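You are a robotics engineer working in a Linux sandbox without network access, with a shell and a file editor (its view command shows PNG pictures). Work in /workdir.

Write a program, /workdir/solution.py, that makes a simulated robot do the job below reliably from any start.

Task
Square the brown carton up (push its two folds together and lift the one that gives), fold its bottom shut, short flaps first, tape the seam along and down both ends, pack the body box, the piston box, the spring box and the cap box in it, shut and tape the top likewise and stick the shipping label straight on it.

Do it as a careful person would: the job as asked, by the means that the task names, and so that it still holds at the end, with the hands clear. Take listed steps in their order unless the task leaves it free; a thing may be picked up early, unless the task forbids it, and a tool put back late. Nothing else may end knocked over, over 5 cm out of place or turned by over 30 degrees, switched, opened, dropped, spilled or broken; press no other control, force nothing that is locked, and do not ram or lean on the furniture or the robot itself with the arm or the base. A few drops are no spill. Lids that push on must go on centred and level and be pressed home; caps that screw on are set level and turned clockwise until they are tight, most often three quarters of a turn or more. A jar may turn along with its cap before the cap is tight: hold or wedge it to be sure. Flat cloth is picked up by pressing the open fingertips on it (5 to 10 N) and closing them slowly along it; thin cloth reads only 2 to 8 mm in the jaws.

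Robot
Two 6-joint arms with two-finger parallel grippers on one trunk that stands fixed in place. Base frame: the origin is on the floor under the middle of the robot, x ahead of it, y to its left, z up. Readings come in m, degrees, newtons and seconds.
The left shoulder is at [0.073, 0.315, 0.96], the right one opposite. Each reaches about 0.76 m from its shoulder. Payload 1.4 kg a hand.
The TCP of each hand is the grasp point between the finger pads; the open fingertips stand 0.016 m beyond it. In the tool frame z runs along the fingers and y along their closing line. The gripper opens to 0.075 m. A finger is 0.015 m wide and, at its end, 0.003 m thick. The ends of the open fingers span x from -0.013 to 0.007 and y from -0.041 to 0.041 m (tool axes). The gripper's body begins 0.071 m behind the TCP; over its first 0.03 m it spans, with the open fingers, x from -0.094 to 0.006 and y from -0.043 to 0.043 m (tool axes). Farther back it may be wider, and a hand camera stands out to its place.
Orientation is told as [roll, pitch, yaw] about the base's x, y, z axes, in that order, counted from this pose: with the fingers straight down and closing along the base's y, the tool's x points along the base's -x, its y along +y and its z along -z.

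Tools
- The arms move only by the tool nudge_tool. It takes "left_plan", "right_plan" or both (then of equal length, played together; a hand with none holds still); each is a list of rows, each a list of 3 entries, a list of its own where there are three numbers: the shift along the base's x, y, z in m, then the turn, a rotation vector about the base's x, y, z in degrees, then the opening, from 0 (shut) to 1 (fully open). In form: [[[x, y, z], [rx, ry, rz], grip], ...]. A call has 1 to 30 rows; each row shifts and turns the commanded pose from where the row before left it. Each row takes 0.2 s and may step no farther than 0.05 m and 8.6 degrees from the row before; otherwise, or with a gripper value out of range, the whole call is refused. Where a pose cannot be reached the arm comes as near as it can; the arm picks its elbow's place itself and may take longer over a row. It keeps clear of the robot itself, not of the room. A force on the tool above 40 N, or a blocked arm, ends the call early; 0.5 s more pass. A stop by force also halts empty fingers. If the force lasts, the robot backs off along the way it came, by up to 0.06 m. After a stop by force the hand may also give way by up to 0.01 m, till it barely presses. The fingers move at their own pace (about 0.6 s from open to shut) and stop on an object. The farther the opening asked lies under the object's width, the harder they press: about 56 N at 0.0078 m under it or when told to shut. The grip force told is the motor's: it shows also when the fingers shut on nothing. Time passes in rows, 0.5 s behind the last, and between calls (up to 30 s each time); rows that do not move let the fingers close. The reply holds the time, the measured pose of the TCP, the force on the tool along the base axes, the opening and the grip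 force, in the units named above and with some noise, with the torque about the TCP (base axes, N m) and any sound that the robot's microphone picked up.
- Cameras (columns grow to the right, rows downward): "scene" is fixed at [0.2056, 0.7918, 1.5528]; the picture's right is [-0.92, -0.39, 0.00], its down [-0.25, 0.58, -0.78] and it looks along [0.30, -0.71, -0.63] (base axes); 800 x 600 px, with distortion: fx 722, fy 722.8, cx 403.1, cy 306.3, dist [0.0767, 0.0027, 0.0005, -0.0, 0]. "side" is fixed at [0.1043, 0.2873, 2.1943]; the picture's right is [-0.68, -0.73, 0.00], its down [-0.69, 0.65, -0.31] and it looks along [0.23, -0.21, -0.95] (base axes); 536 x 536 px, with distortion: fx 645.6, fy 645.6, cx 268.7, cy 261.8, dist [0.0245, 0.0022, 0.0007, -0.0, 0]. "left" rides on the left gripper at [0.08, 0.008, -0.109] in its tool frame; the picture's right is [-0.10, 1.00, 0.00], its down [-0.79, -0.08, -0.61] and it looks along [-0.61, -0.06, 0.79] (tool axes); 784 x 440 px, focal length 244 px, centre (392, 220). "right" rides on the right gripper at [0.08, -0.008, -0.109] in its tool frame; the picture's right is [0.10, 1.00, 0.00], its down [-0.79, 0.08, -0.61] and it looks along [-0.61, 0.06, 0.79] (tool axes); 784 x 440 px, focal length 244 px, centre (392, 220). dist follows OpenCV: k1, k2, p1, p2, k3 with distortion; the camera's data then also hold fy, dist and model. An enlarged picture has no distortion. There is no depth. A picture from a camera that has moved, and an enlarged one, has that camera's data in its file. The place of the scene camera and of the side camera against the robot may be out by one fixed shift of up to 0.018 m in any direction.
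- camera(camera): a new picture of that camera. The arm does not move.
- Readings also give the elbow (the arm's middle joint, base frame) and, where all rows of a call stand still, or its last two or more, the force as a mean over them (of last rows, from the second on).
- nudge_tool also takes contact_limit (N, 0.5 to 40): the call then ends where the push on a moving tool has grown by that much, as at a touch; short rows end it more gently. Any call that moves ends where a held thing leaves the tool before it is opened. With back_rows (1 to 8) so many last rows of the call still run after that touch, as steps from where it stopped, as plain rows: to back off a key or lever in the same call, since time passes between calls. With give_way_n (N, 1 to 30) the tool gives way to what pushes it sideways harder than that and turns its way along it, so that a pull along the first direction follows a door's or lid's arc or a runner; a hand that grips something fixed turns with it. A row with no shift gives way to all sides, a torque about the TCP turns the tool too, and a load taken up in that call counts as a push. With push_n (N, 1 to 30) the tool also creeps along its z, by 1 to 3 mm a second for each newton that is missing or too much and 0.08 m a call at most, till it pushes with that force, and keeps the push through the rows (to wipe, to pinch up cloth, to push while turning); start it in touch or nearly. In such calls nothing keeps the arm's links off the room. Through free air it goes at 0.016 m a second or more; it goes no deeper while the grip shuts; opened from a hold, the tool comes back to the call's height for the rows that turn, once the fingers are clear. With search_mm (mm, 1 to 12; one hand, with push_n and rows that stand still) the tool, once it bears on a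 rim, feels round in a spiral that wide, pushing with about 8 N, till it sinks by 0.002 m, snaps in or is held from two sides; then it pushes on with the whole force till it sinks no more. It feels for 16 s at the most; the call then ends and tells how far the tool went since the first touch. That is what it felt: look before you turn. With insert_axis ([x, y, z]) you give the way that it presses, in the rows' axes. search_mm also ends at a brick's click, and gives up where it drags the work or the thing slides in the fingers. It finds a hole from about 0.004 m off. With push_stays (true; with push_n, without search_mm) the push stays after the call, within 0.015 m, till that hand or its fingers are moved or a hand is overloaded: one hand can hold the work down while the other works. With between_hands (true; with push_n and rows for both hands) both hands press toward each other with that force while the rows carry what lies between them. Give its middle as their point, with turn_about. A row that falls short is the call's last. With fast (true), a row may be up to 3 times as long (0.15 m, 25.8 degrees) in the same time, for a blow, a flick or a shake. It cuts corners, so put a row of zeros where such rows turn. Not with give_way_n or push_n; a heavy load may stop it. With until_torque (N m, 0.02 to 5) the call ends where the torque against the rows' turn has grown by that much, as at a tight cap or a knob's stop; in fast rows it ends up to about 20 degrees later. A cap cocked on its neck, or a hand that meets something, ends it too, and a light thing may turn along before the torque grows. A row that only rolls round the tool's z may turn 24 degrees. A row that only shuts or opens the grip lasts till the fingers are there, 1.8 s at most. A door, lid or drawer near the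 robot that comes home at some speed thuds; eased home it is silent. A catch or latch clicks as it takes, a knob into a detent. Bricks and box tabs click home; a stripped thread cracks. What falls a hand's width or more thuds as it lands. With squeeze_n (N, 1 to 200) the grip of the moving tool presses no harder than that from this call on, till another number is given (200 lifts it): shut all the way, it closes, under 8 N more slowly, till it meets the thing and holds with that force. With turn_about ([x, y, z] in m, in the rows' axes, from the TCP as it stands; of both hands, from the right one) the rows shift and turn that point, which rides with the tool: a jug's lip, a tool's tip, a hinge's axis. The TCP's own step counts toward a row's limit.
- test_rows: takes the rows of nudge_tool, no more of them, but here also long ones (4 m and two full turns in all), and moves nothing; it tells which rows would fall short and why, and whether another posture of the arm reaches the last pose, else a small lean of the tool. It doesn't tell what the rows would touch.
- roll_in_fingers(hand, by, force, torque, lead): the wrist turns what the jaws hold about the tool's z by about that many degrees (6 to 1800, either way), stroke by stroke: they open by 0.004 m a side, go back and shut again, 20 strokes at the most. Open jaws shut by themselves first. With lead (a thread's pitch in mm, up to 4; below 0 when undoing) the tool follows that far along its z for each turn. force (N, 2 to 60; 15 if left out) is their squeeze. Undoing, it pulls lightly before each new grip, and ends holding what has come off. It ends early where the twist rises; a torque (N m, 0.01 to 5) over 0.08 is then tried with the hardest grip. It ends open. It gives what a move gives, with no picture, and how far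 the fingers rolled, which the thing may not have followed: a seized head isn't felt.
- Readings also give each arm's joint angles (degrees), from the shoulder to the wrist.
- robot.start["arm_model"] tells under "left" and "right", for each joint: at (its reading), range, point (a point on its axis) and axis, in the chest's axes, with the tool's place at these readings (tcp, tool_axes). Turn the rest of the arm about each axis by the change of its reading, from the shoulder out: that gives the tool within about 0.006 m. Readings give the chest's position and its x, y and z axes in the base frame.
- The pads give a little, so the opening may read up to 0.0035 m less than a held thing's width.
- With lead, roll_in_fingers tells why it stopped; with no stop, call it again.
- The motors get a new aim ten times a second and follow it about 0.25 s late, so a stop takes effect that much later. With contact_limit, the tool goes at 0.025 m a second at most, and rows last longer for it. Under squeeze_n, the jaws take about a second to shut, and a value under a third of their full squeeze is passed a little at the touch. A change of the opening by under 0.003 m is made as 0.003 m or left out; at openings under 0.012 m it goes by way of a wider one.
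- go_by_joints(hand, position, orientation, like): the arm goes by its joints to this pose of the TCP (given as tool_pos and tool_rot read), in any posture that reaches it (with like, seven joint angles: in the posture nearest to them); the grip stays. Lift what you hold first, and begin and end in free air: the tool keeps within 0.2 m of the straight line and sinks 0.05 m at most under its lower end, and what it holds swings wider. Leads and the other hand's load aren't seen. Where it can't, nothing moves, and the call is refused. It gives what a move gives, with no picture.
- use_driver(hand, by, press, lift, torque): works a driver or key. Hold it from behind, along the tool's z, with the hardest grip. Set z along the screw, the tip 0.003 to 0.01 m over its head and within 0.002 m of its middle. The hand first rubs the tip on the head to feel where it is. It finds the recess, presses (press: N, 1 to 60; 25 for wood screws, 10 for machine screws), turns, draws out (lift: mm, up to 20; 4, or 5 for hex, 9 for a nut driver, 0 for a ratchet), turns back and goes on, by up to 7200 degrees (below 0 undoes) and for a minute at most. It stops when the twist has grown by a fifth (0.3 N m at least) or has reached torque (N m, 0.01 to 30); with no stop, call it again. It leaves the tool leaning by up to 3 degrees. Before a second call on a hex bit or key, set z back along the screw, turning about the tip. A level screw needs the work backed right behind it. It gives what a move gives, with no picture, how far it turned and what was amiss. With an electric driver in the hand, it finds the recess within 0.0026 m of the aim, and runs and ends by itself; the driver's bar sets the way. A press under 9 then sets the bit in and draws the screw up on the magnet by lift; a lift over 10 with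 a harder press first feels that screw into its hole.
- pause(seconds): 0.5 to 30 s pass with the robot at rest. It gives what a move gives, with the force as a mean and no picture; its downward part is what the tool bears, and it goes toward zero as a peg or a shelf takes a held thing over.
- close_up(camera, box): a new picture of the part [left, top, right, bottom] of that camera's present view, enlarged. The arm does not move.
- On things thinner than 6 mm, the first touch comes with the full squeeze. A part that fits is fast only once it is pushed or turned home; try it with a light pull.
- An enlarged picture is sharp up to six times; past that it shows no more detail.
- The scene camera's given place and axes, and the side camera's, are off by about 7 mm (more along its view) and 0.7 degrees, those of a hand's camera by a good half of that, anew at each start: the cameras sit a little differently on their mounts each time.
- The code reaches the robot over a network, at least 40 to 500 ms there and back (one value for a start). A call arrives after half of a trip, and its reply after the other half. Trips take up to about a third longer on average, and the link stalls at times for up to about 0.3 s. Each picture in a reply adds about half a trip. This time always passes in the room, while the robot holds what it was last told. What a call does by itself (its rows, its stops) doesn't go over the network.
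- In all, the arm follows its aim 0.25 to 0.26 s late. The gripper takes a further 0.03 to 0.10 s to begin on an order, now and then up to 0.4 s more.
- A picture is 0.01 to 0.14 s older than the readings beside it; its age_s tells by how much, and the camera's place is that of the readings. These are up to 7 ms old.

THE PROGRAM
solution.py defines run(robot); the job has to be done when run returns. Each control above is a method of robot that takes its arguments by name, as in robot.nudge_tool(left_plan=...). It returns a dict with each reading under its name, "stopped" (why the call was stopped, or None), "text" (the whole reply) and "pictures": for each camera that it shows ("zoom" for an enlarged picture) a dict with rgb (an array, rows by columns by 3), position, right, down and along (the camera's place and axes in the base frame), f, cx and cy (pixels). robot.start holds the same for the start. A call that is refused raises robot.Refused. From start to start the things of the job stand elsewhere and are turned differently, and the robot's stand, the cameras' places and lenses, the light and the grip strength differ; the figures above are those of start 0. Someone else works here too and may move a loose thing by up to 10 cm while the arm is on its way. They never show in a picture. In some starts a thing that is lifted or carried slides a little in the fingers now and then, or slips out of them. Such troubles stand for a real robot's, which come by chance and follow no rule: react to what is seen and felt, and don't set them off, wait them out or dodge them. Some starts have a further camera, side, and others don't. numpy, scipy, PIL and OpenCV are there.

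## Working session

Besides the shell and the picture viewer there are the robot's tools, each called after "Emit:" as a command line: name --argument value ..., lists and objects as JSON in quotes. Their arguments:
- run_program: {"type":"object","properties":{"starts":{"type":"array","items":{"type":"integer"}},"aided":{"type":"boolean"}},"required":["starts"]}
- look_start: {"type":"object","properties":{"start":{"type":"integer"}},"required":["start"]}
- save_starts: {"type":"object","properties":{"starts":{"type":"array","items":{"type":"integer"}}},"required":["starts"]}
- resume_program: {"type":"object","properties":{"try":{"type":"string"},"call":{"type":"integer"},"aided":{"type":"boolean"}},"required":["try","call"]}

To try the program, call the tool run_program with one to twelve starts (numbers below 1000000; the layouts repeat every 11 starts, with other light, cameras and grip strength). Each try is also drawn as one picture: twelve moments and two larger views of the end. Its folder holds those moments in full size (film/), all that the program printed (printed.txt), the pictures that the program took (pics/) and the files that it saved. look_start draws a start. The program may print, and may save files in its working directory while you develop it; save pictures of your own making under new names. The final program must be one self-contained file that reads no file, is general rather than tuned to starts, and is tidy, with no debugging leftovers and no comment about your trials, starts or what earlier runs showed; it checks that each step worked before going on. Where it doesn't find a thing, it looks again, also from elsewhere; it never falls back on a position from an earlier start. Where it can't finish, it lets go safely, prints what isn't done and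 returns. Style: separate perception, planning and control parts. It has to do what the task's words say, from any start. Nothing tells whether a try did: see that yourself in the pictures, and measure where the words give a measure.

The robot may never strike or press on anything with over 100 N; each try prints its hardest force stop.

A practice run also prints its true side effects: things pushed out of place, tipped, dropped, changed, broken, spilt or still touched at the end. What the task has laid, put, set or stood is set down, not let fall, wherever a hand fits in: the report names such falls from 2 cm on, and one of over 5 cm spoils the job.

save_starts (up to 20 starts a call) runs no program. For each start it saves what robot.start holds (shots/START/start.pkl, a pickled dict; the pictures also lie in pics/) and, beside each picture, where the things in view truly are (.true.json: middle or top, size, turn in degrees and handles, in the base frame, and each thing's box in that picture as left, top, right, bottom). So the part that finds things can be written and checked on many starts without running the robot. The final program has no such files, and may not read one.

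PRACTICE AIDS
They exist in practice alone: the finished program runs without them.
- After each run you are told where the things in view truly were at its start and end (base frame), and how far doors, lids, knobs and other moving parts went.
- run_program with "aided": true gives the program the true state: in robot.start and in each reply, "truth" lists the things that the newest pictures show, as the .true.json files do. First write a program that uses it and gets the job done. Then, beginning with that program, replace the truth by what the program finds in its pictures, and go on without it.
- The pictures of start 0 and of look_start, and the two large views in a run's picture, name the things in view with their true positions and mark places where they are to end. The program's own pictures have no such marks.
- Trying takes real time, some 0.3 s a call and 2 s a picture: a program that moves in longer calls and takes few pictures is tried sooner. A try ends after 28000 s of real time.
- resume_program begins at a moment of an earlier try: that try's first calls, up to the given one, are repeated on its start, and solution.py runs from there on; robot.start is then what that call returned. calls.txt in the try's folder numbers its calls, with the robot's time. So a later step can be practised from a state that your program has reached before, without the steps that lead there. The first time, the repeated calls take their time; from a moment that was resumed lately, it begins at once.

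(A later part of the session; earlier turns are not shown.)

```bash
cd /workdir && cat src/plan.py
```

```text
# ---------------------------------------------------------------------------
# Planning: where the hands go for each step
# ---------------------------------------------------------------------------

NATURAL = [(-15, 80), (-55, 55), (-110, 110)]


def natural(hand, point, lean, swing, roll):
    """Tool axes at a place: leaning out along the arm, swung to its left, and rolled."""
    return rot(Z, heading(point - arm_base(hand))) @ rot(Y, -lean) @ rot(X, swing) @ TOOL_DOWN @ rot(Z, roll)


REST = {hand: Pose((0.3, 0.36 * side, 1.03), aim(-15 * side, 30)) for hand, side in SIDE.items()}


def touching(point, axes, tip=FINGERTIP):
    """The tool's pose with these axes that brings a point of the tool to a place."""
    return Pose(point - axes @ tip, axes)


def pressing(point, axes, way, opening=0.0):
    """The tool's pose with these axes whose fingertips touch a face at this point, going this way into it."""
    local = way @ axes
    corner = vec(0.0005 + 0.0065 * math.tanh(8 * local[0]), 0.003 * math.tanh(8 * local[1]), 0)
    return touching(point - abs(local[1]) * opening / 2 * way, axes, FINGERTIP + corner)


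def pad_of(axes, way):
    """The end of the open hand's finger pad that faces this way."""
    return FINGERTIP - np.sign(way @ axes[:, 1]) * FULL_OPENING / 2 * Y


def outline(boxes, spacing=0.03):
    """Small spheres along the long edges of flat blocks, to test them for room."""
    points = []
    for box in boxes:
        a, b = (np.linspace(-half, half, int(2 * half / spacing) + 2) for half in box.half[:2])
        points += [box.frame * vec(x, y, 0) for x in a for y in b if x in a[[0, -1]] or y in b[[0, -1]]]
    return np.column_stack([points, np.full(len(points), CARD / 2)])


def placed(pose, spheres):
    return np.column_stack([pose * spheres[:, :3], spheres[:, 3]])


BLANK_MIDDLE = vec(WIDTH / 2, 0, 0.004)
BLANK_RIM = outline([Box(Pose(BLANK_MIDDLE), ((LENGTH + WIDTH) / 2, DEPTH / 2 + FLAP, 0))], 0.025)
OUTER_TIP = FINGERTIP - (0, FULL_OPENING / 2, 0)


def flat_pose(x, y, yaw):
    """The pose of a flat blank with its middle here."""
    return Pose((x, y, TABLE_Z + CARD / 2), rot(Z, yaw)) * Pose(-BLANK_MIDDLE * (1, 1, 0))


class Squaring:
    """The left hand pins the bottom layer by the ledge of its flap; the right pushes the far fold in and lifts it."""

    BOUNDS = [(-0.02, 0.025), (20, 32), (-12, 12), (-0.032, 0.032), (-10, 40), (-10, 45), (0, 42), (-30, 25)]
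    LEDGE = -DEPTH / 2 - FLAP

    def __init__(self, carton, ledge, lean, twist, along, first_lean, last_lean, roll, turn):
        self.carton, self.ledge, self.along = carton, ledge, along
        self.pin_axes = rot(X, lean) @ aim(0, twist)
        self.lift = first_lean, last_lean, roll, turn

    def pin(self, inward, height):
        """The left hand, so far inside the ledge's edge and so high over the table."""
        return self.carton * touching(vec(self.ledge, self.LEDGE + inward, height - CARD / 2), self.pin_axes)

    def fold(self, opening, shift=(0, 0, 0)):
        """The right hand at the fold when the carton stands this far open."""
        first_lean, last_lean, roll, turn = self.lift
        share, angle = min(opening, 90) / 90, math.radians(opening)
        axes = rot(Y, 14 + roll * min(opening, 110) / 90) @ rot(X, first_lean + share * (last_lean - first_lean)) @ aim(90 + share * turn)
        corner = vec(LENGTH / 2 + WIDTH * math.cos(angle), self.along, CARD / 2 + WIDTH * math.sin(angle))
        below = 0.009 + 0.012 * min(1, opening / 40)
        beside = 0.002 + 0.004 * math.sin(angle) + below * max(0.0, -math.cos(angle)) / math.sin(max(angle, 1))
        return self.carton * touching(corner + (beside, 0, -below) + np.array(shift), axes, OUTER_TIP)

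    def ease(self, clutter, room):
        shapes = {'right': OPEN_HAND}
        marks = [ease(room, self.pin(0.004, 0.004), self.fold(opening), shapes) for opening in (45, 90, 146)]
        return blend(marks + [ease(room, self.pin(-0.02, 0.004), self.fold(2, (0.014, 0, 0)), shapes, clutter)])

    @classmethod
    def plan(cls, world):
        clutter, room = Room(world.clutter()), Room([TABLE] + world.clutter())
        values, mark = best(lambda *values: cls(world.carton, *values).ease(clutter, room), cls.BOUNDS, enough=0.4)
        log('   plan square', values, mark)  #DEV
        return cls(world.carton, *values)


def gun_spheres():
    handle = [(*(HANDLE + (x, 0, 0)), 0.018) for x in (-0.05, -0.025, 0, 0.025, 0.05)]
    roll = [(*(ROLL + 0.028 * level(angle)), GUN_HEIGHT) for angle in range(0, 360, 45)]
    nose = [(*(ROLLER + share * (ROLL - ROLLER) + (0, 0, z)), 0.015) for share in (0, 0.2, 0.4) for z in (-0.014, 0.014)]
    return np.array(handle + roll + nose)


GUN_SPHERES = gun_spheres()
GUN_GRIP = 0.7


def gun_grasp(facing, lean, along):
    """The tool in the gun's axes, across the handle. `facing` is 1 with the camera toward the nose, -1 toward the butt."""
    fingers = rot(Y, -lean) @ -Z
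    return Pose((along, HANDLE[1], 0.002), axes_zx(fingers, facing * X))


def lying_gun(x, y, yaw, height=0.0):
    return Pose((x, y, TABLE_Z + GUN_HEIGHT + height), rot(Z, yaw))


GUN_GRASPS = {-1: [(10, 45), (-0.085, -0.062)], 1: [(-3, 6), (-0.072, -0.056)]}


def gun_ease(world, gun, grasp):
    """How well the right hand can take or leave the gun here, from above."""
    clutter = Room(world.clutter(gun=False) + (world.carton_boxes() if world.opening > 10 else []))
    shapes = {'right': hand_spheres(GUN_GRIP * FULL_OPENING)}
    hand = gun * grasp
    marks = [ease(clutter, right=hand, shapes=shapes, fingers=clutter), ease(clutter, right=hand.shifted(0.06 * Z), shapes=shapes)]
    if gun is not world.gun_home:
        marks += [(clutter.gap(placed(gun, GUN_SPHERES)) - 0.004) / 0.015, (gun.p[0] - world.edge - 0.045) / 0.03]
    return blend(marks)


def plan_gun_stand(world):
    """Where the gun waits with its nose toward the robot, out of the way, and how the hand holds it for taping."""
    home = world.gun_home.p

    def score(x, y, yaw, *grasp):
        gun = lying_gun(x, y, yaw)
        intrusion = max((gun * (HANDLE - (0.06, 0, 0)))[1] + 0.011, (gun * ROLL)[1] + 0.04) - home[1]
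        return blend([gun_ease(world, gun, gun_grasp(1, *grasp)), 1.0]) - 10 * intrusion - 3 * (x - world.edge)

    values, mark = best(score, [(world.edge + 0.05, world.edge + 0.15), (home[1] - 0.05, home[1] + 0.03), (155, 190)] + GUN_GRASPS[1])
    log('   plan stand', values, mark, gun_ease(world, lying_gun(*values[:3]), gun_grasp(1, *values[3:])), values[:2] - (world.edge, home[1]))  #DEV
    return lying_gun(*values[:3]), gun_grasp(1, *values[3:])


def plan_gun_turn(world, taping_grasp):
    """A place on the bench where the hand can hold the gun either way round, and the grasp that reaches its home."""
    height = 0.012 if world.opening < 10 else 0.0

    def score(x, y, yaw, *values):
        gun, grasp = lying_gun(x, y, yaw, height), gun_grasp(-1, *values)
        marks = [gun_ease(world, gun, grasp), gun_ease(world, gun, taping_grasp), gun_ease(world, world.gun_home, grasp)]
        if height:
            inside = (LENGTH + WIDTH) / 2 - 0.03, DEPTH / 2 + FLAP - 0.03
            marks += list((inside - np.abs(world.carton.inv() * (gun * ROLL) - BLANK_MIDDLE)[:2]) / 0.03)
        return blend(marks)

    place = [(world.edge + 0.05, world.edge + 0.3), (world.gun_home.p[1] - 0.03, world.tray.p[1] - 0.15)]
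    values, mark = max((best(score, place + [yaws] + GUN_GRASPS[-1], 20, 1) for yaws in ((60, 150), (-110, -15))), key=lambda option: option[1])
    log('   plan turn', values, mark)  #DEV
    return lying_gun(*values[:3], height), gun_grasp(-1, *values[3:])


OVERBENT = outline([box for name, box in carton_boxes(Pose(), 148, {}).items() if 'left' in name])


def plan_blank(world):
    """Where the flat blank has to lie for both hands to get at it, and to have room for opening it."""
    clutter, room = Room(world.clutter()), Room([TABLE] + world.clutter())
    now = world.carton * BLANK_MIDDLE

    def score(x, y, yaw, *hands):
        carton = flat_pose(x, y, yaw)
        squaring = Squaring(carton, *hands)
        marks = [(clutter.gap(placed(carton, BLANK_RIM)) - 0.004) / 0.012, clutter.gap(placed(carton, OVERBENT)) / 0.012,
                 (squaring.pin(-0.03, 0).p[0] - world.edge - 0.015) / 0.02]
        moved = math.hypot(x - now[0], y - now[1]) + 0.003 * abs(wrap(yaw - heading(world.carton.R[:, 0])))
        return blend(marks + [squaring.ease(clutter, room), 1.2]) - moved

    middle = (world.tray.p + world.gun_home.p) / 2
    bounds = [(world.edge + 0.14, world.edge + 0.3), (middle[1] - 0.06, middle[1] + 0.04), (-110, -55)] + Squaring.BOUNDS
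    values, mark = best(score, bounds, enough=0.6)
    log('   plan blank', values, mark)  #DEV
    return flat_pose(*values[:3])


class Dragging:
    """Both hands press on the flat blank with their fingertips and slide it over the table."""

    BOUNDS = [(-180, 180), (-0.1, 0.1), (-0.06, 0.06)] + 2 * NATURAL
    TOP = 0.010

    def __init__(self, start, goal, bearing, x, y, *turns):
        self.start, self.goal = (pose * Pose(BLANK_MIDDLE) for pose in (start, goal))
        self.spot = level(bearing) * (0.15, 0.10, 0)
        self.bulge, self.turns = vec(x, y, 0), {'left': turns[:3], 'right': turns[3:]}

    def middle(self, share):
        return self.start.toward(self.goal, share).shifted(math.sin(math.pi * share) * self.bulge)

    def hand(self, hand, share, off=0.0):
        point = self.middle(share) * (SIDE[hand] * self.spot)
        point[2] = TABLE_Z + self.TOP + off
        return pressing(point, natural(hand, point, *self.turns[hand]), -Z)

    @classmethod
    def plan(cls, world, goal):
        clutter, room = Room(world.clutter()), Room([TABLE] + world.clutter())
        shares = np.linspace(0, 1, 3 + int(world.carton.gap(goal)[1] / 20))
        rim = BLANK_RIM - (*BLANK_MIDDLE, 0)

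        def score(*values):
            plan = cls(world.carton, goal, *values)
            hands = [[plan.hand(hand, share) for hand in SIDE] for share in shares]
            marks = [ease(room, *pair, fingers=clutter) for pair in hands] + [(pose.p[0] - world.edge - 0.01) / 0.02 for pair in hands for pose in pair]
            marks += [clutter.gap(placed(plan.middle(share), rim)) / 0.01 for share in np.linspace(0, 1, 2 * len(shares))[1:-1]]
            lean = sum(math.hypot(*turns[:2]) for turns in plan.turns.values())
            return blend(marks + [1.0]) + 4 * np.linalg.norm(plan.spot) - 3 * np.abs(plan.bulge).sum() - 0.004 * lean

        values, mark = best(score, cls.BOUNDS, enough=0.6)
        log('   plan drag', values.round(2), mark)  #DEV
        return cls(world.carton, goal, *values)


BODY_MIDDLE = vec(0, 0, (CARD + WIDTH) / 2)


def standing_pose(x, y, seam, end):
    """The pose of the square carton with this end (bottom -1, top 1) up, its left wall toward the heading `seam`."""
    axes = axes_zx(cross(-level(seam), end * Z), -level(seam))
    return Pose((x, y, TABLE_Z + DEPTH / 2 + (CARD if end > 0 else FLAP)), axes) * Pose(-BODY_MIDDLE)


def rim_of(carton):
    """Axes in the middle of the standing carton's upper rim, x along the seam toward the left wall, z up; and which end is up."""
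    end = 1 if carton.R[2, 1] > 0 else -1
    return Pose(carton * (BODY_MIDDLE + end * DEPTH / 2 * Y), axes_zx(end * carton.R[:, 1], -carton.R[:, 0])), end


def flap_face(rim, outward, fold, radius, along):
    """A point on the outside of the upper flap that lies this way from the rim's middle, and the way into the flap there."""
    short = abs(outward[0]) > 0.5
    hinge = outward * (LENGTH if short else WIDTH) / 2 - SHORT_INSET * short * Z + along * (Y if short else X)
    angle = math.radians(fold)
    normal = math.cos(angle) * outward + math.sin(angle) * Z
    return rim * (hinge + radius * (math.cos(angle) * Z - math.sin(angle) * outward) + CARD * normal), -rim.R @ normal


def upper_flap(carton, outward):
    """The name of the upper flap that lies this way from the rim's middle."""
    rim, end = rim_of(carton)
    way = carton.R.T @ rim.R @ outward
    return ('right' if way[0] > 0.5 else 'left' if way[0] < -0.5 else 'back' if way[2] > 0 else 'front'), end


def rooms_with(world, states):
    """The room with the carton in it, for each of these changes to the upper flaps."""
    base = Room([TABLE] + world.clutter())
    return [base.plus(carton_boxes(world.carton, 90, {**world.flaps, **{upper_flap(world.carton, way): fold for way, fold in state}}).values())
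            for state in states]


def body_box(world):
    """The block round the square carton with its flaps, in axes at the middle of its body."""
    low, high = (DEPTH / 2 + (CARD if world.flaps.get(('front', end), 0) > 70 else FLAP) for end in (-1, 1))
    return Box(Pose((0, (high - low) / 2, 0)), (LENGTH / 2 + CARD, (high + low) / 2, WIDTH / 2 + CARD))


class Turning:
    """The way of the carton through the air from one pose to another."""

    BOUNDS = [(-0.1, 0.1), (-0.14, 0.12), (0.0, 0.13), (-40, 40)]
    CLEAR = 0.03

    def __init__(self, start, goal, x, y, z, swerve):
        self.ends = [pose * BODY_MIDDLE for pose in (start, goal)]
        up = start.R @ goal.R[2]
        self.axes, self.tip = start.R, unit(cross(up, Z) + 1e-9) * math.degrees(math.acos(min(1.0, up[2])))
        self.yaw = heading((goal.R @ (from_rotvec(self.tip) @ start.R).T)[:, 0])
        self.bulge, self.swerve = vec(x, y, z), swerve

    def body(self, share, lift=CLEAR):
        arch, tipped = math.sin(math.pi * share), share * share * (3 - 2 * share)
        place = self.ends[0] + share * (self.ends[1] - self.ends[0]) + arch * self.bulge + lift * Z
        return Pose(place, rot(Z, share * self.yaw + arch * self.swerve) @ from_rotvec(tipped * self.tip) @ self.axes)

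    def marks(self, room, box):
        """How well the carton keeps clear of the room on its way, and how direct that is."""
        corners = np.column_stack([np.vstack([box.corners(), (box.corners() + box.corners()[::-1] * (1, -1, -1)) / 2]), np.zeros(16)])
        marks = [(room.gap(placed(self.body(share), corners)) - 0.012) / 0.015 for share in (0.17, 0.33, 0.5, 0.67, 0.83)]
        return marks + [1.2], np.abs(self.bulge).sum() + 0.002 * abs(self.swerve)


FLAP_GRIP = 0.55


class FlapCarrying(Turning):
    """One hand holds the carton by one of the flaps that are to end up on top."""

    GRASP = [(-0.04, 0.04), (-60, 60), (0.018, 0.034)]
    SHAPE = hand_spheres(FLAP_GRIP * FULL_OPENING)

    def __init__(self, world, goal, hand, flap, facing, along, slant, depth, *way):
        super().__init__(world.carton, goal, *(way or (0, 0, 0, 0)))
        self.hand_name, self.goal, end = hand, goal, rim_of(goal)[1]
        edge = Pose(-BODY_MIDDLE) * flap.frame * Pose((along, end * (FLAP / 2 - depth), 0))
        self.grasp = edge * touching(np.zeros(3), axes_zy(rot(Z, slant) @ (-end * Y), facing * Z))

    def hand(self, share, lift=Turning.CLEAR, off=0.0):
        return (self.body(share, lift) * self.grasp).backed(off)
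< truncated lines 310-372 >
...classmethod
    def plan(cls, world):
        clutter, room = Room(world.clutter()), Room([TABLE] + world.clutter())

        def score(*values):
            plan, marks = cls(world, *values), [1.0]
            corners = np.column_stack([plan.box.corners(), np.zeros(8)])
            for tilt, off in ((0, 0.012), (0, 0), (28, 0), (cls.CREST, 0), (90, 0), (90, 0.012)):
                body, (left, right, across) = plan.body(tilt), plan.hands(tilt, 0, off)
                card = Room([plan.box.moved(body)])
                idle = np.array([(*(pose * pad_of(pose.R, side * across)), 0.007) for pose, side in ((left, 1), (right, -1))])
                marks += [ease(room.plus([plan.box.moved(body)]), left, right, cls.SHAPES, clutter), (card.gap(idle) - 0.004) / 0.01,
                          (clutter.gap(placed(body, corners)) - 0.012) / 0.015]
            marks += [(clutter.gap(placed(plan.body(cls.CREST) * Pose(R=rot(Y, swing)), corners)) - 0.012) / 0.015 for swing in (25, 50)]
            awkward = np.abs(np.subtract((*body.p[:2], heading(across) - 90), cls.HANDY)) @ (6, 1, 0.02)
            return blend(marks) - 0.01 * np.abs(plan.turns[:, 1]).sum() - awkward

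        values, mark = best(score, cls.BOUNDS, 30, 2, 0.4)
        log('   plan tip', values.round(2), mark)  #DEV
        return cls(world, *values), mark


def work_place(world):
    """Where the middle of the standing carton is to be."""
    return min(max(0.46, world.edge + 0.13), world.edge + 0.245), min(max(0.02, world.gun.p[1] + 0.2), world.tray.p[1] - 0.24)


GOODS_WIDE, GOODS_NARROW = 0.068, 0.055
GOODS_SPHERES = np.array([(x, y, 0, GOODS_HALF[2]) for x in (-0.007, 0.007) for y in (-0.027, 0, 0.027)])


def goods_grasp(facing, along, lean):
    """The tool in a box's axes, across it: so far toward its camera's side and leaning so that the camera rises."""
    return Pose(R=rot(Z, 90 * facing)) * Pose((along, 0, GOODS_HALF[2] - 0.001), axes_zx(rot(Y, -lean) @ -Z, X))


def goods_ease(room, box, grasp):
    """How well the left hand can take or leave a box here."""
    shapes = {'left': hand_spheres(GOODS_WIDE)}
    return blend([ease(room, (box * grasp).shifted(lift * Z), shapes=shapes) for lift in (0, 0.05)]
                 + [room.gap(placed(box * grasp, shapes['left'])) / 0.008])


def room_without(world, name):
    return Room([TABLE] + world.fixtures() + world.carton_boxes() + [Box(pose, GOODS_HALF) for other, pose in world.goods.items() if other != name])


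class Packing:
    """The left hand sets a box down in one quarter of the carton. The hand is nearly as long as the carton,
    so it holds the box by one end and goes in leaning, with its camera toward that quarter's end."""

    SHAPE, HOVER = hand_spheres(GOODS_NARROW), 0.01
    BOUNDS = [(-0.028, -0.005), (8, 25), (0.05, 0.055), (0.031, 0.038), (-14, 14), (-6, 6), (-6, 6), (-0.04, 0.04), (-0.04, 0.04)] + 3 * [(-20, 20)]

    def __init__(self, world, quarter, along, lean, x, y, roll, pitch, yaw, *entry):
        self.hold, rim = (along, lean), rim_of(world.carton)[0]
        self.grasp, turn = goods_grasp(1, along, lean), rot(Z, yaw - 90 * quarter[0])
        axes = turn @ rot(Y, roll) @ rot(X, pitch)
        self.end = rim * Pose((quarter[0] * x, quarter[1] * y, CARD - DEPTH + self.HOVER + np.abs(axes[2]) @ GOODS_HALF), axes)
        self.rest = rim * Pose((quarter[0] * x, quarter[1] * y, CARD - DEPTH + GOODS_HALF[2]), turn)
        self.above = nudged(self.end, np.array((*entry[:2], DEPTH + FLAP + 0.004, *entry[2:])))
        self.cost = 0.01 * math.hypot(roll, pitch) + 0.003 * np.linalg.norm(entry[2:])

    def box(self, share):
        """The box on its way from over the carton (0) to its floor (1)."""
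        pose = self.above.toward(self.end, min(1.0, 1.5 * share))
        return Pose((*pose.p[:2], np.interp(share, (0, 1), (self.above.p[2], self.end.p[2]))), pose.R)

    @classmethod
    def plan(cls, world, name, quarter):
        sides = Room([Box(pose, GOODS_HALF) for other, pose in world.goods.items() if other != name]
                     + [Box(box.frame * Pose(-0.05 * Z), box.half + 0.05 * Z)
                        for key, box in carton_boxes(world.carton, 90, world.flaps).items() if key[1] != -1])

        def score(*values):
            plan, marks = cls(world, quarter, *values), [1.0]
            for share in (0, 0.25, 0.45, 0.65, 0.85, 1):
                q, margin = inverse('left', plan.box(share) * plan.grasp)
                marks += [(margin - 4) / 12, sides.gap(arm_spheres('left', q, cls.SHAPE)[7:]) / 0.01, sides.gap(placed(plan.box(share), GOODS_SPHERES)) / 0.01]
            return blend(marks) - plan.cost

        values, mark = best(score, cls.BOUNDS, 24, 2, 0.1)
        log('   plan pack', name, quarter, values.round(3), mark)  #DEV
        return cls(world, quarter, *values), mark


def plan_goods_grasp(world, name, hold):
    """The way round in which a box is best taken with this hold, and how well that goes."""
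    room = room_without(world, name)
    return max(((facing, goods_ease(room, world.goods[name], goods_grasp(facing, *hold))) for facing in (1, -1)), key=lambda option: option[1])


def plan_goods_turn(world, name, hold):
    """A place on the tray where a box can be taken with this hold, and the grasp that brings it there."""
    room, box = room_without(world, name), world.goods[name]
    others = Room([Box(pose, GOODS_HALF) for other, pose in world.goods.items() if other != name])

    def place(x, y, turn):
        return Pose((*(world.tray * vec(x, y, 0))[:2], box.p[2]), rot(Z, turn) @ box.R)

    def score(facing, x, y, turn, along, lean):
        goal, grasp = place(x, y, turn), goods_grasp(facing, along, lean)
        corners = Box(goal, GOODS_HALF).corners()
        marks = [goods_ease(room, pose, grasp) for pose in (box, goal)] + [max(goods_ease(room, goal, goods_grasp(way, *hold)) for way in (1, -1))]
        marks += [(others.gap(placed(goal, GOODS_SPHERES)) - 0.008) / 0.01, *((TRAY_HALF - np.abs(world.tray.inv() * corners).max(axis=0))[:2] / 0.008)]
        return blend(marks + [1.0]) - 3 * abs(along)

    facing = plan_goods_grasp(world, name, (0, -15))[0]
    values, mark = best(lambda *values: score(facing, *values), [(-0.06, 0.06), (-0.09, 0.09), (-95, 95), (-0.02, 0.025), (-35, 5)], 16, 2, 0.3)
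    log('   plan goods turn', name, values.round(3), mark)  #DEV
    return place(*values[:3]), goods_grasp(facing, *values[3:])


SEAM_OPENING = 0.028
SEAM_HAND = hand_spheres(SEAM_OPENING)


class Folding:
    """Each hand pushes one of two opposite flaps in, so that the pushes cancel."""

    def __init__(self, world, last):
        self.rim, self.last, self.along = rim_of(world.carton)[0], last, 0.0

    def way(self, hand):
        """The way from the rim's middle to this hand's flap."""
        return self.AXIS * SIDE[hand] * np.sign(self.rim.R[1] @ self.AXIS)

    def hand(self, hand, fold, off=0.0, radius=None):
        """The hand so far off the flap at this fold, and the push that the flap takes there."""
        radius = radius or np.interp(fold, *self.RADII)
        point, inward = flap_face(self.rim, self.way(hand), fold, radius, self.along)
        return self.contact(hand, fold, point - off * inward, inward), inward * self.MOMENT / radius * np.clip(fold / 20, 0, 1)

    def fold_at(self, hand, tip):
        """The fold of the flap when the hand's fingertips are here."""
        folds = np.arange(-10, self.last + 10, 2)
        return folds[np.argmin([np.linalg.norm(self.hand(hand, fold)[0] * FINGERTIP - tip) for fold in folds])]

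    def marks(self, rooms):
        return [ease(room, *(self.hand(hand, fold)[0] for hand, fold in zip(SIDE, folds)), self.SHAPES) for folds, room in rooms.items()]

    @classmethod
    def plan(cls, world, last):
        stages = cls.stages(last)
        ways = [cls(world, last, *np.mean(cls.BOUNDS, axis=1)).way(hand) for hand in SIDE]
        rooms = dict(zip(stages, rooms_with(world, [zip(ways, folds) for folds in stages])))

        def score(*values):
            plan = cls(world, last, *values)
            return blend(plan.marks(rooms) + [1.2]) - plan.cost

        values, mark = best(score, cls.BOUNDS, 24, 2, 0.2)
        log('   plan fold', values.round(2), mark)  #DEV
        return cls(world, last, *values), mark


class ShortFolding(Folding):
    """Both short flaps go in together. The spread fingertips keep the walls square."""

    AXIS, MOMENT, RADII = X, 0.28, ((0, 90), (0.06, 0.06))
    OPENINGS = {'left': 0.06, 'right': 0.06}
    SHAPES = {hand: hand_spheres(opening) for hand, opening in OPENINGS.items()}
    BOUNDS = 2 * [(45, 68), (5, 58), (-20, 20), (-20, 20)]

    def __init__(self, world, last, *values):
        super().__init__(world, last)
        self.leans = {'left': values[:4], 'right': values[4:]}
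        self.cost = 0.008 * np.abs(values[2:4] + values[6:]).sum()

    @staticmethod
    def stages(last):
        return [(fold, fold) for fold in np.linspace(0, last, 4)]

    def contact(self, hand, fold, point, inward):
        lean, sideways = (np.interp(fold, (0, self.last), self.leans[hand][k:k + 2]) for k in (0, 2))
        axes = self.rim.R @ rot(self.way(hand), sideways) @ aim(heading(-self.way(hand)), lean)
        return pressing(point, axes, inward, self.OPENINGS[hand])


class LongFolding(Folding):
    """The right hand folds its flap with one finger and hooks the other over the carton's edge, while the left hand braces.
    Then the left hand folds its own, takes it anew, open across the seam, and ends with a finger on each flap."""

    AXIS, MOMENT, RADII, BRACE, HOOK = Y, 0.36, ((55, 80), (0.06, 0.054)), 0.032, 0.054
    OPENINGS = {'left': 0.0, 'right': FULL_OPENING}
    SHAPES = {hand: hand_spheres(opening) for hand, opening in OPENINGS.items()}
    BOUNDS = NATURAL + [(5, 50), (17, 24), (-10, 10), (-0.035, 0.0), (0.055, 0.082), (10, 42)]

    def __init__(self, world, last, *values):
        super().__init__(world, last)
        self.near = -np.sign(self.rim.R[0, 0])
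        self.along, self.place, self.lean = self.near * values[6], self.near * values[7], values[8]
        self.turns = {'left': natural('left', self.rim.p, *values[:3]), 'right': self.across('right', *values[3:6])}
        self.cost = 0.005 * abs(values[5]) + 3 * abs(values[6])

    @staticmethod
    def stages(last):
        return [(0, 0), (0, 45), (0, 90), (45, 90), (90, 90)]

    def across(self, hand, lean, tilt=0.0, twist=0.0):
        """Tool axes that close across the seam, leaning along it and tilted away from the other hand."""
        return self.rim.R @ rot(X, -self.way(hand)[1] * tilt) @ aim(heading(-self.near * X) + twist, lean)

    def contact(self, hand, fold, point, inward):
        axes = self.turns[hand]
        outward = axes[:, 1] * np.sign(axes[:, 1] @ self.rim.R @ self.way(hand))
        return pressing(point, axes, inward).shifted(self.OPENINGS[hand] / 2 * outward)

    def seam_hand(self, fold, off=0.0):
        """The left hand across the seam, with one finger so far off its flap at this fold, and the way into the flap."""
        way = self.way('left')
        point, inward = flap_face(self.rim, way, fold, (WIDTH - SEAM_OPENING) / 2, self.place)
        return pressing(point - off * inward, self.across('left', self.lean), inward).shifted(-SEAM_OPENING / 2 * self.rim.R @ way), inward

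    def marks(self, rooms):
        shapes, hook = {**self.SHAPES, 'left': SEAM_HAND}, self.hand('right', 90)[0]
        return super().marks(rooms) + [ease(rooms[90, 90], self.seam_hand(*stage)[0], hook, shapes) for stage in ((40, 0.01), (90, 0))] + [
            ease(rooms[0, 0], self.hand('left', 0, 0, self.BRACE)[0])]


class Taping:
    """The roller goes up the far end, along the seam and down the near end, while the left hand holds the carton.

    Places are those of the roller's axle, in the axes of the rim."""

    END, TOP, DROP = LENGTH / 2 + CARD + 0.008, 0.009, 0.055
    BOUNDS = [(0, 14), (0, 40), (54, 70), (-0.05, 0.06)] + NATURAL

    def __init__(self, world, grasp, first_tilt, middle_tilt, last_tilt, place, *turns):
        rim = rim_of(world.carton)[0]
        self.rim, self.grasp = Pose(rim.p, axes_zx(Z, -np.sign(rim.R[0, 0]) * rim.R[:, 0])), grasp
        self.tilts, self.shift = (first_tilt, middle_tilt, last_tilt), np.zeros(3)
        point = self.rim * vec(place, -WIDTH / 2 + 0.018, CARD / 2)
        self.steady = pressing(point, natural('left', point, *turns), -Z)

    def hand(self, place, height, tilt=None):
        """At no tilt the gun's nose points down; with more, the handle leads."""
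        tilt = np.interp(place, (-self.END, -0.04, self.END - 0.02), self.tilts) if tilt is None else tilt
        axes = self.rim.R @ np.column_stack([-Z, -X, Y]) @ rot(Z, tilt)
        return touching(self.rim * (vec(place, 0, height) + self.shift), axes, ROLLER) * self.grasp

    @classmethod
    def plan(cls, world, grasp, seam_hold):
        room = rooms_with(world, [[(way, 90) for way in (X, -X, Y, -Y)]])[0]
        clutter = Room(world.clutter(gun=False) + [TABLE])
        gun = hand_spheres(0.022, placed(grasp.inv(), GUN_SPHERES))

        def score(*values):
            plan = cls(world, grasp, *values)
            early = [plan.hand(-cls.END - 0.015, -cls.DROP), plan.hand(-0.05, cls.TOP)]
            late = [plan.hand(place, cls.TOP) for place in (-0.05, 0.02, cls.END)] + [plan.hand(cls.END, -cls.DROP, tilt) for tilt in (None, 30)]
            marks = [ease(room, seam_hold, hand, {'left': SEAM_HAND, 'right': gun}, None) for hand in early]
            marks += [ease(room, right=early[0], shapes={'right': gun}, fingers=clutter)]
            return blend(marks + [ease(room, plan.steady, hand, {'right': gun}, None) for hand in late] + [1.2]) - 2 * abs(values[3])

        values, mark = best(score, cls.BOUNDS, enough=0.3)
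        log('   plan tape', values.round(2), mark)  #DEV
        return cls(world, grasp, *values), mark


CAMERA_AXES = np.array([[0, 1, 0], [-0.79, 0, -0.61], [-0.61, 0, 0.79]]).T
CAMERA = {hand: Pose((0.08, 0.008 * side, -0.109), rot(Z, 5.7 * side) @ axes_zx(CAMERA_AXES[:, 2], Y)) for hand, side in SIDE.items()}


def plan_look(room, hand, target, eye, shape=OPEN_HAND):
    """A free pose from which the hand's camera, near the place `eye`, has the target in the open part of its picture."""
    def pose(x, y, z, *turns):
        return touching(eye + (x, y, z), natural(hand, eye, *turns), CAMERA[hand].p)

    def score(*values):
        right, down, along = (pose(*values) * CAMERA[hand]).inv() * target
        off = math.hypot(math.atan2(right, along) / 2, math.atan2(down, along) + 0.36)
        return blend([ease(room, **{hand: pose(*values)}, shapes={hand: shape}, fingers=room), 0.6]) - 3 * off ** 2 - 6 * np.linalg.norm(values[:3])

    values, mark = best(score, [(-0.1, 0.1)] * 3 + [(-30, 80)] + NATURAL[1:], 20, 2, 0.2)
    log('   plan look', values.round(2), mark)  #DEV
    return pose(*values)
```

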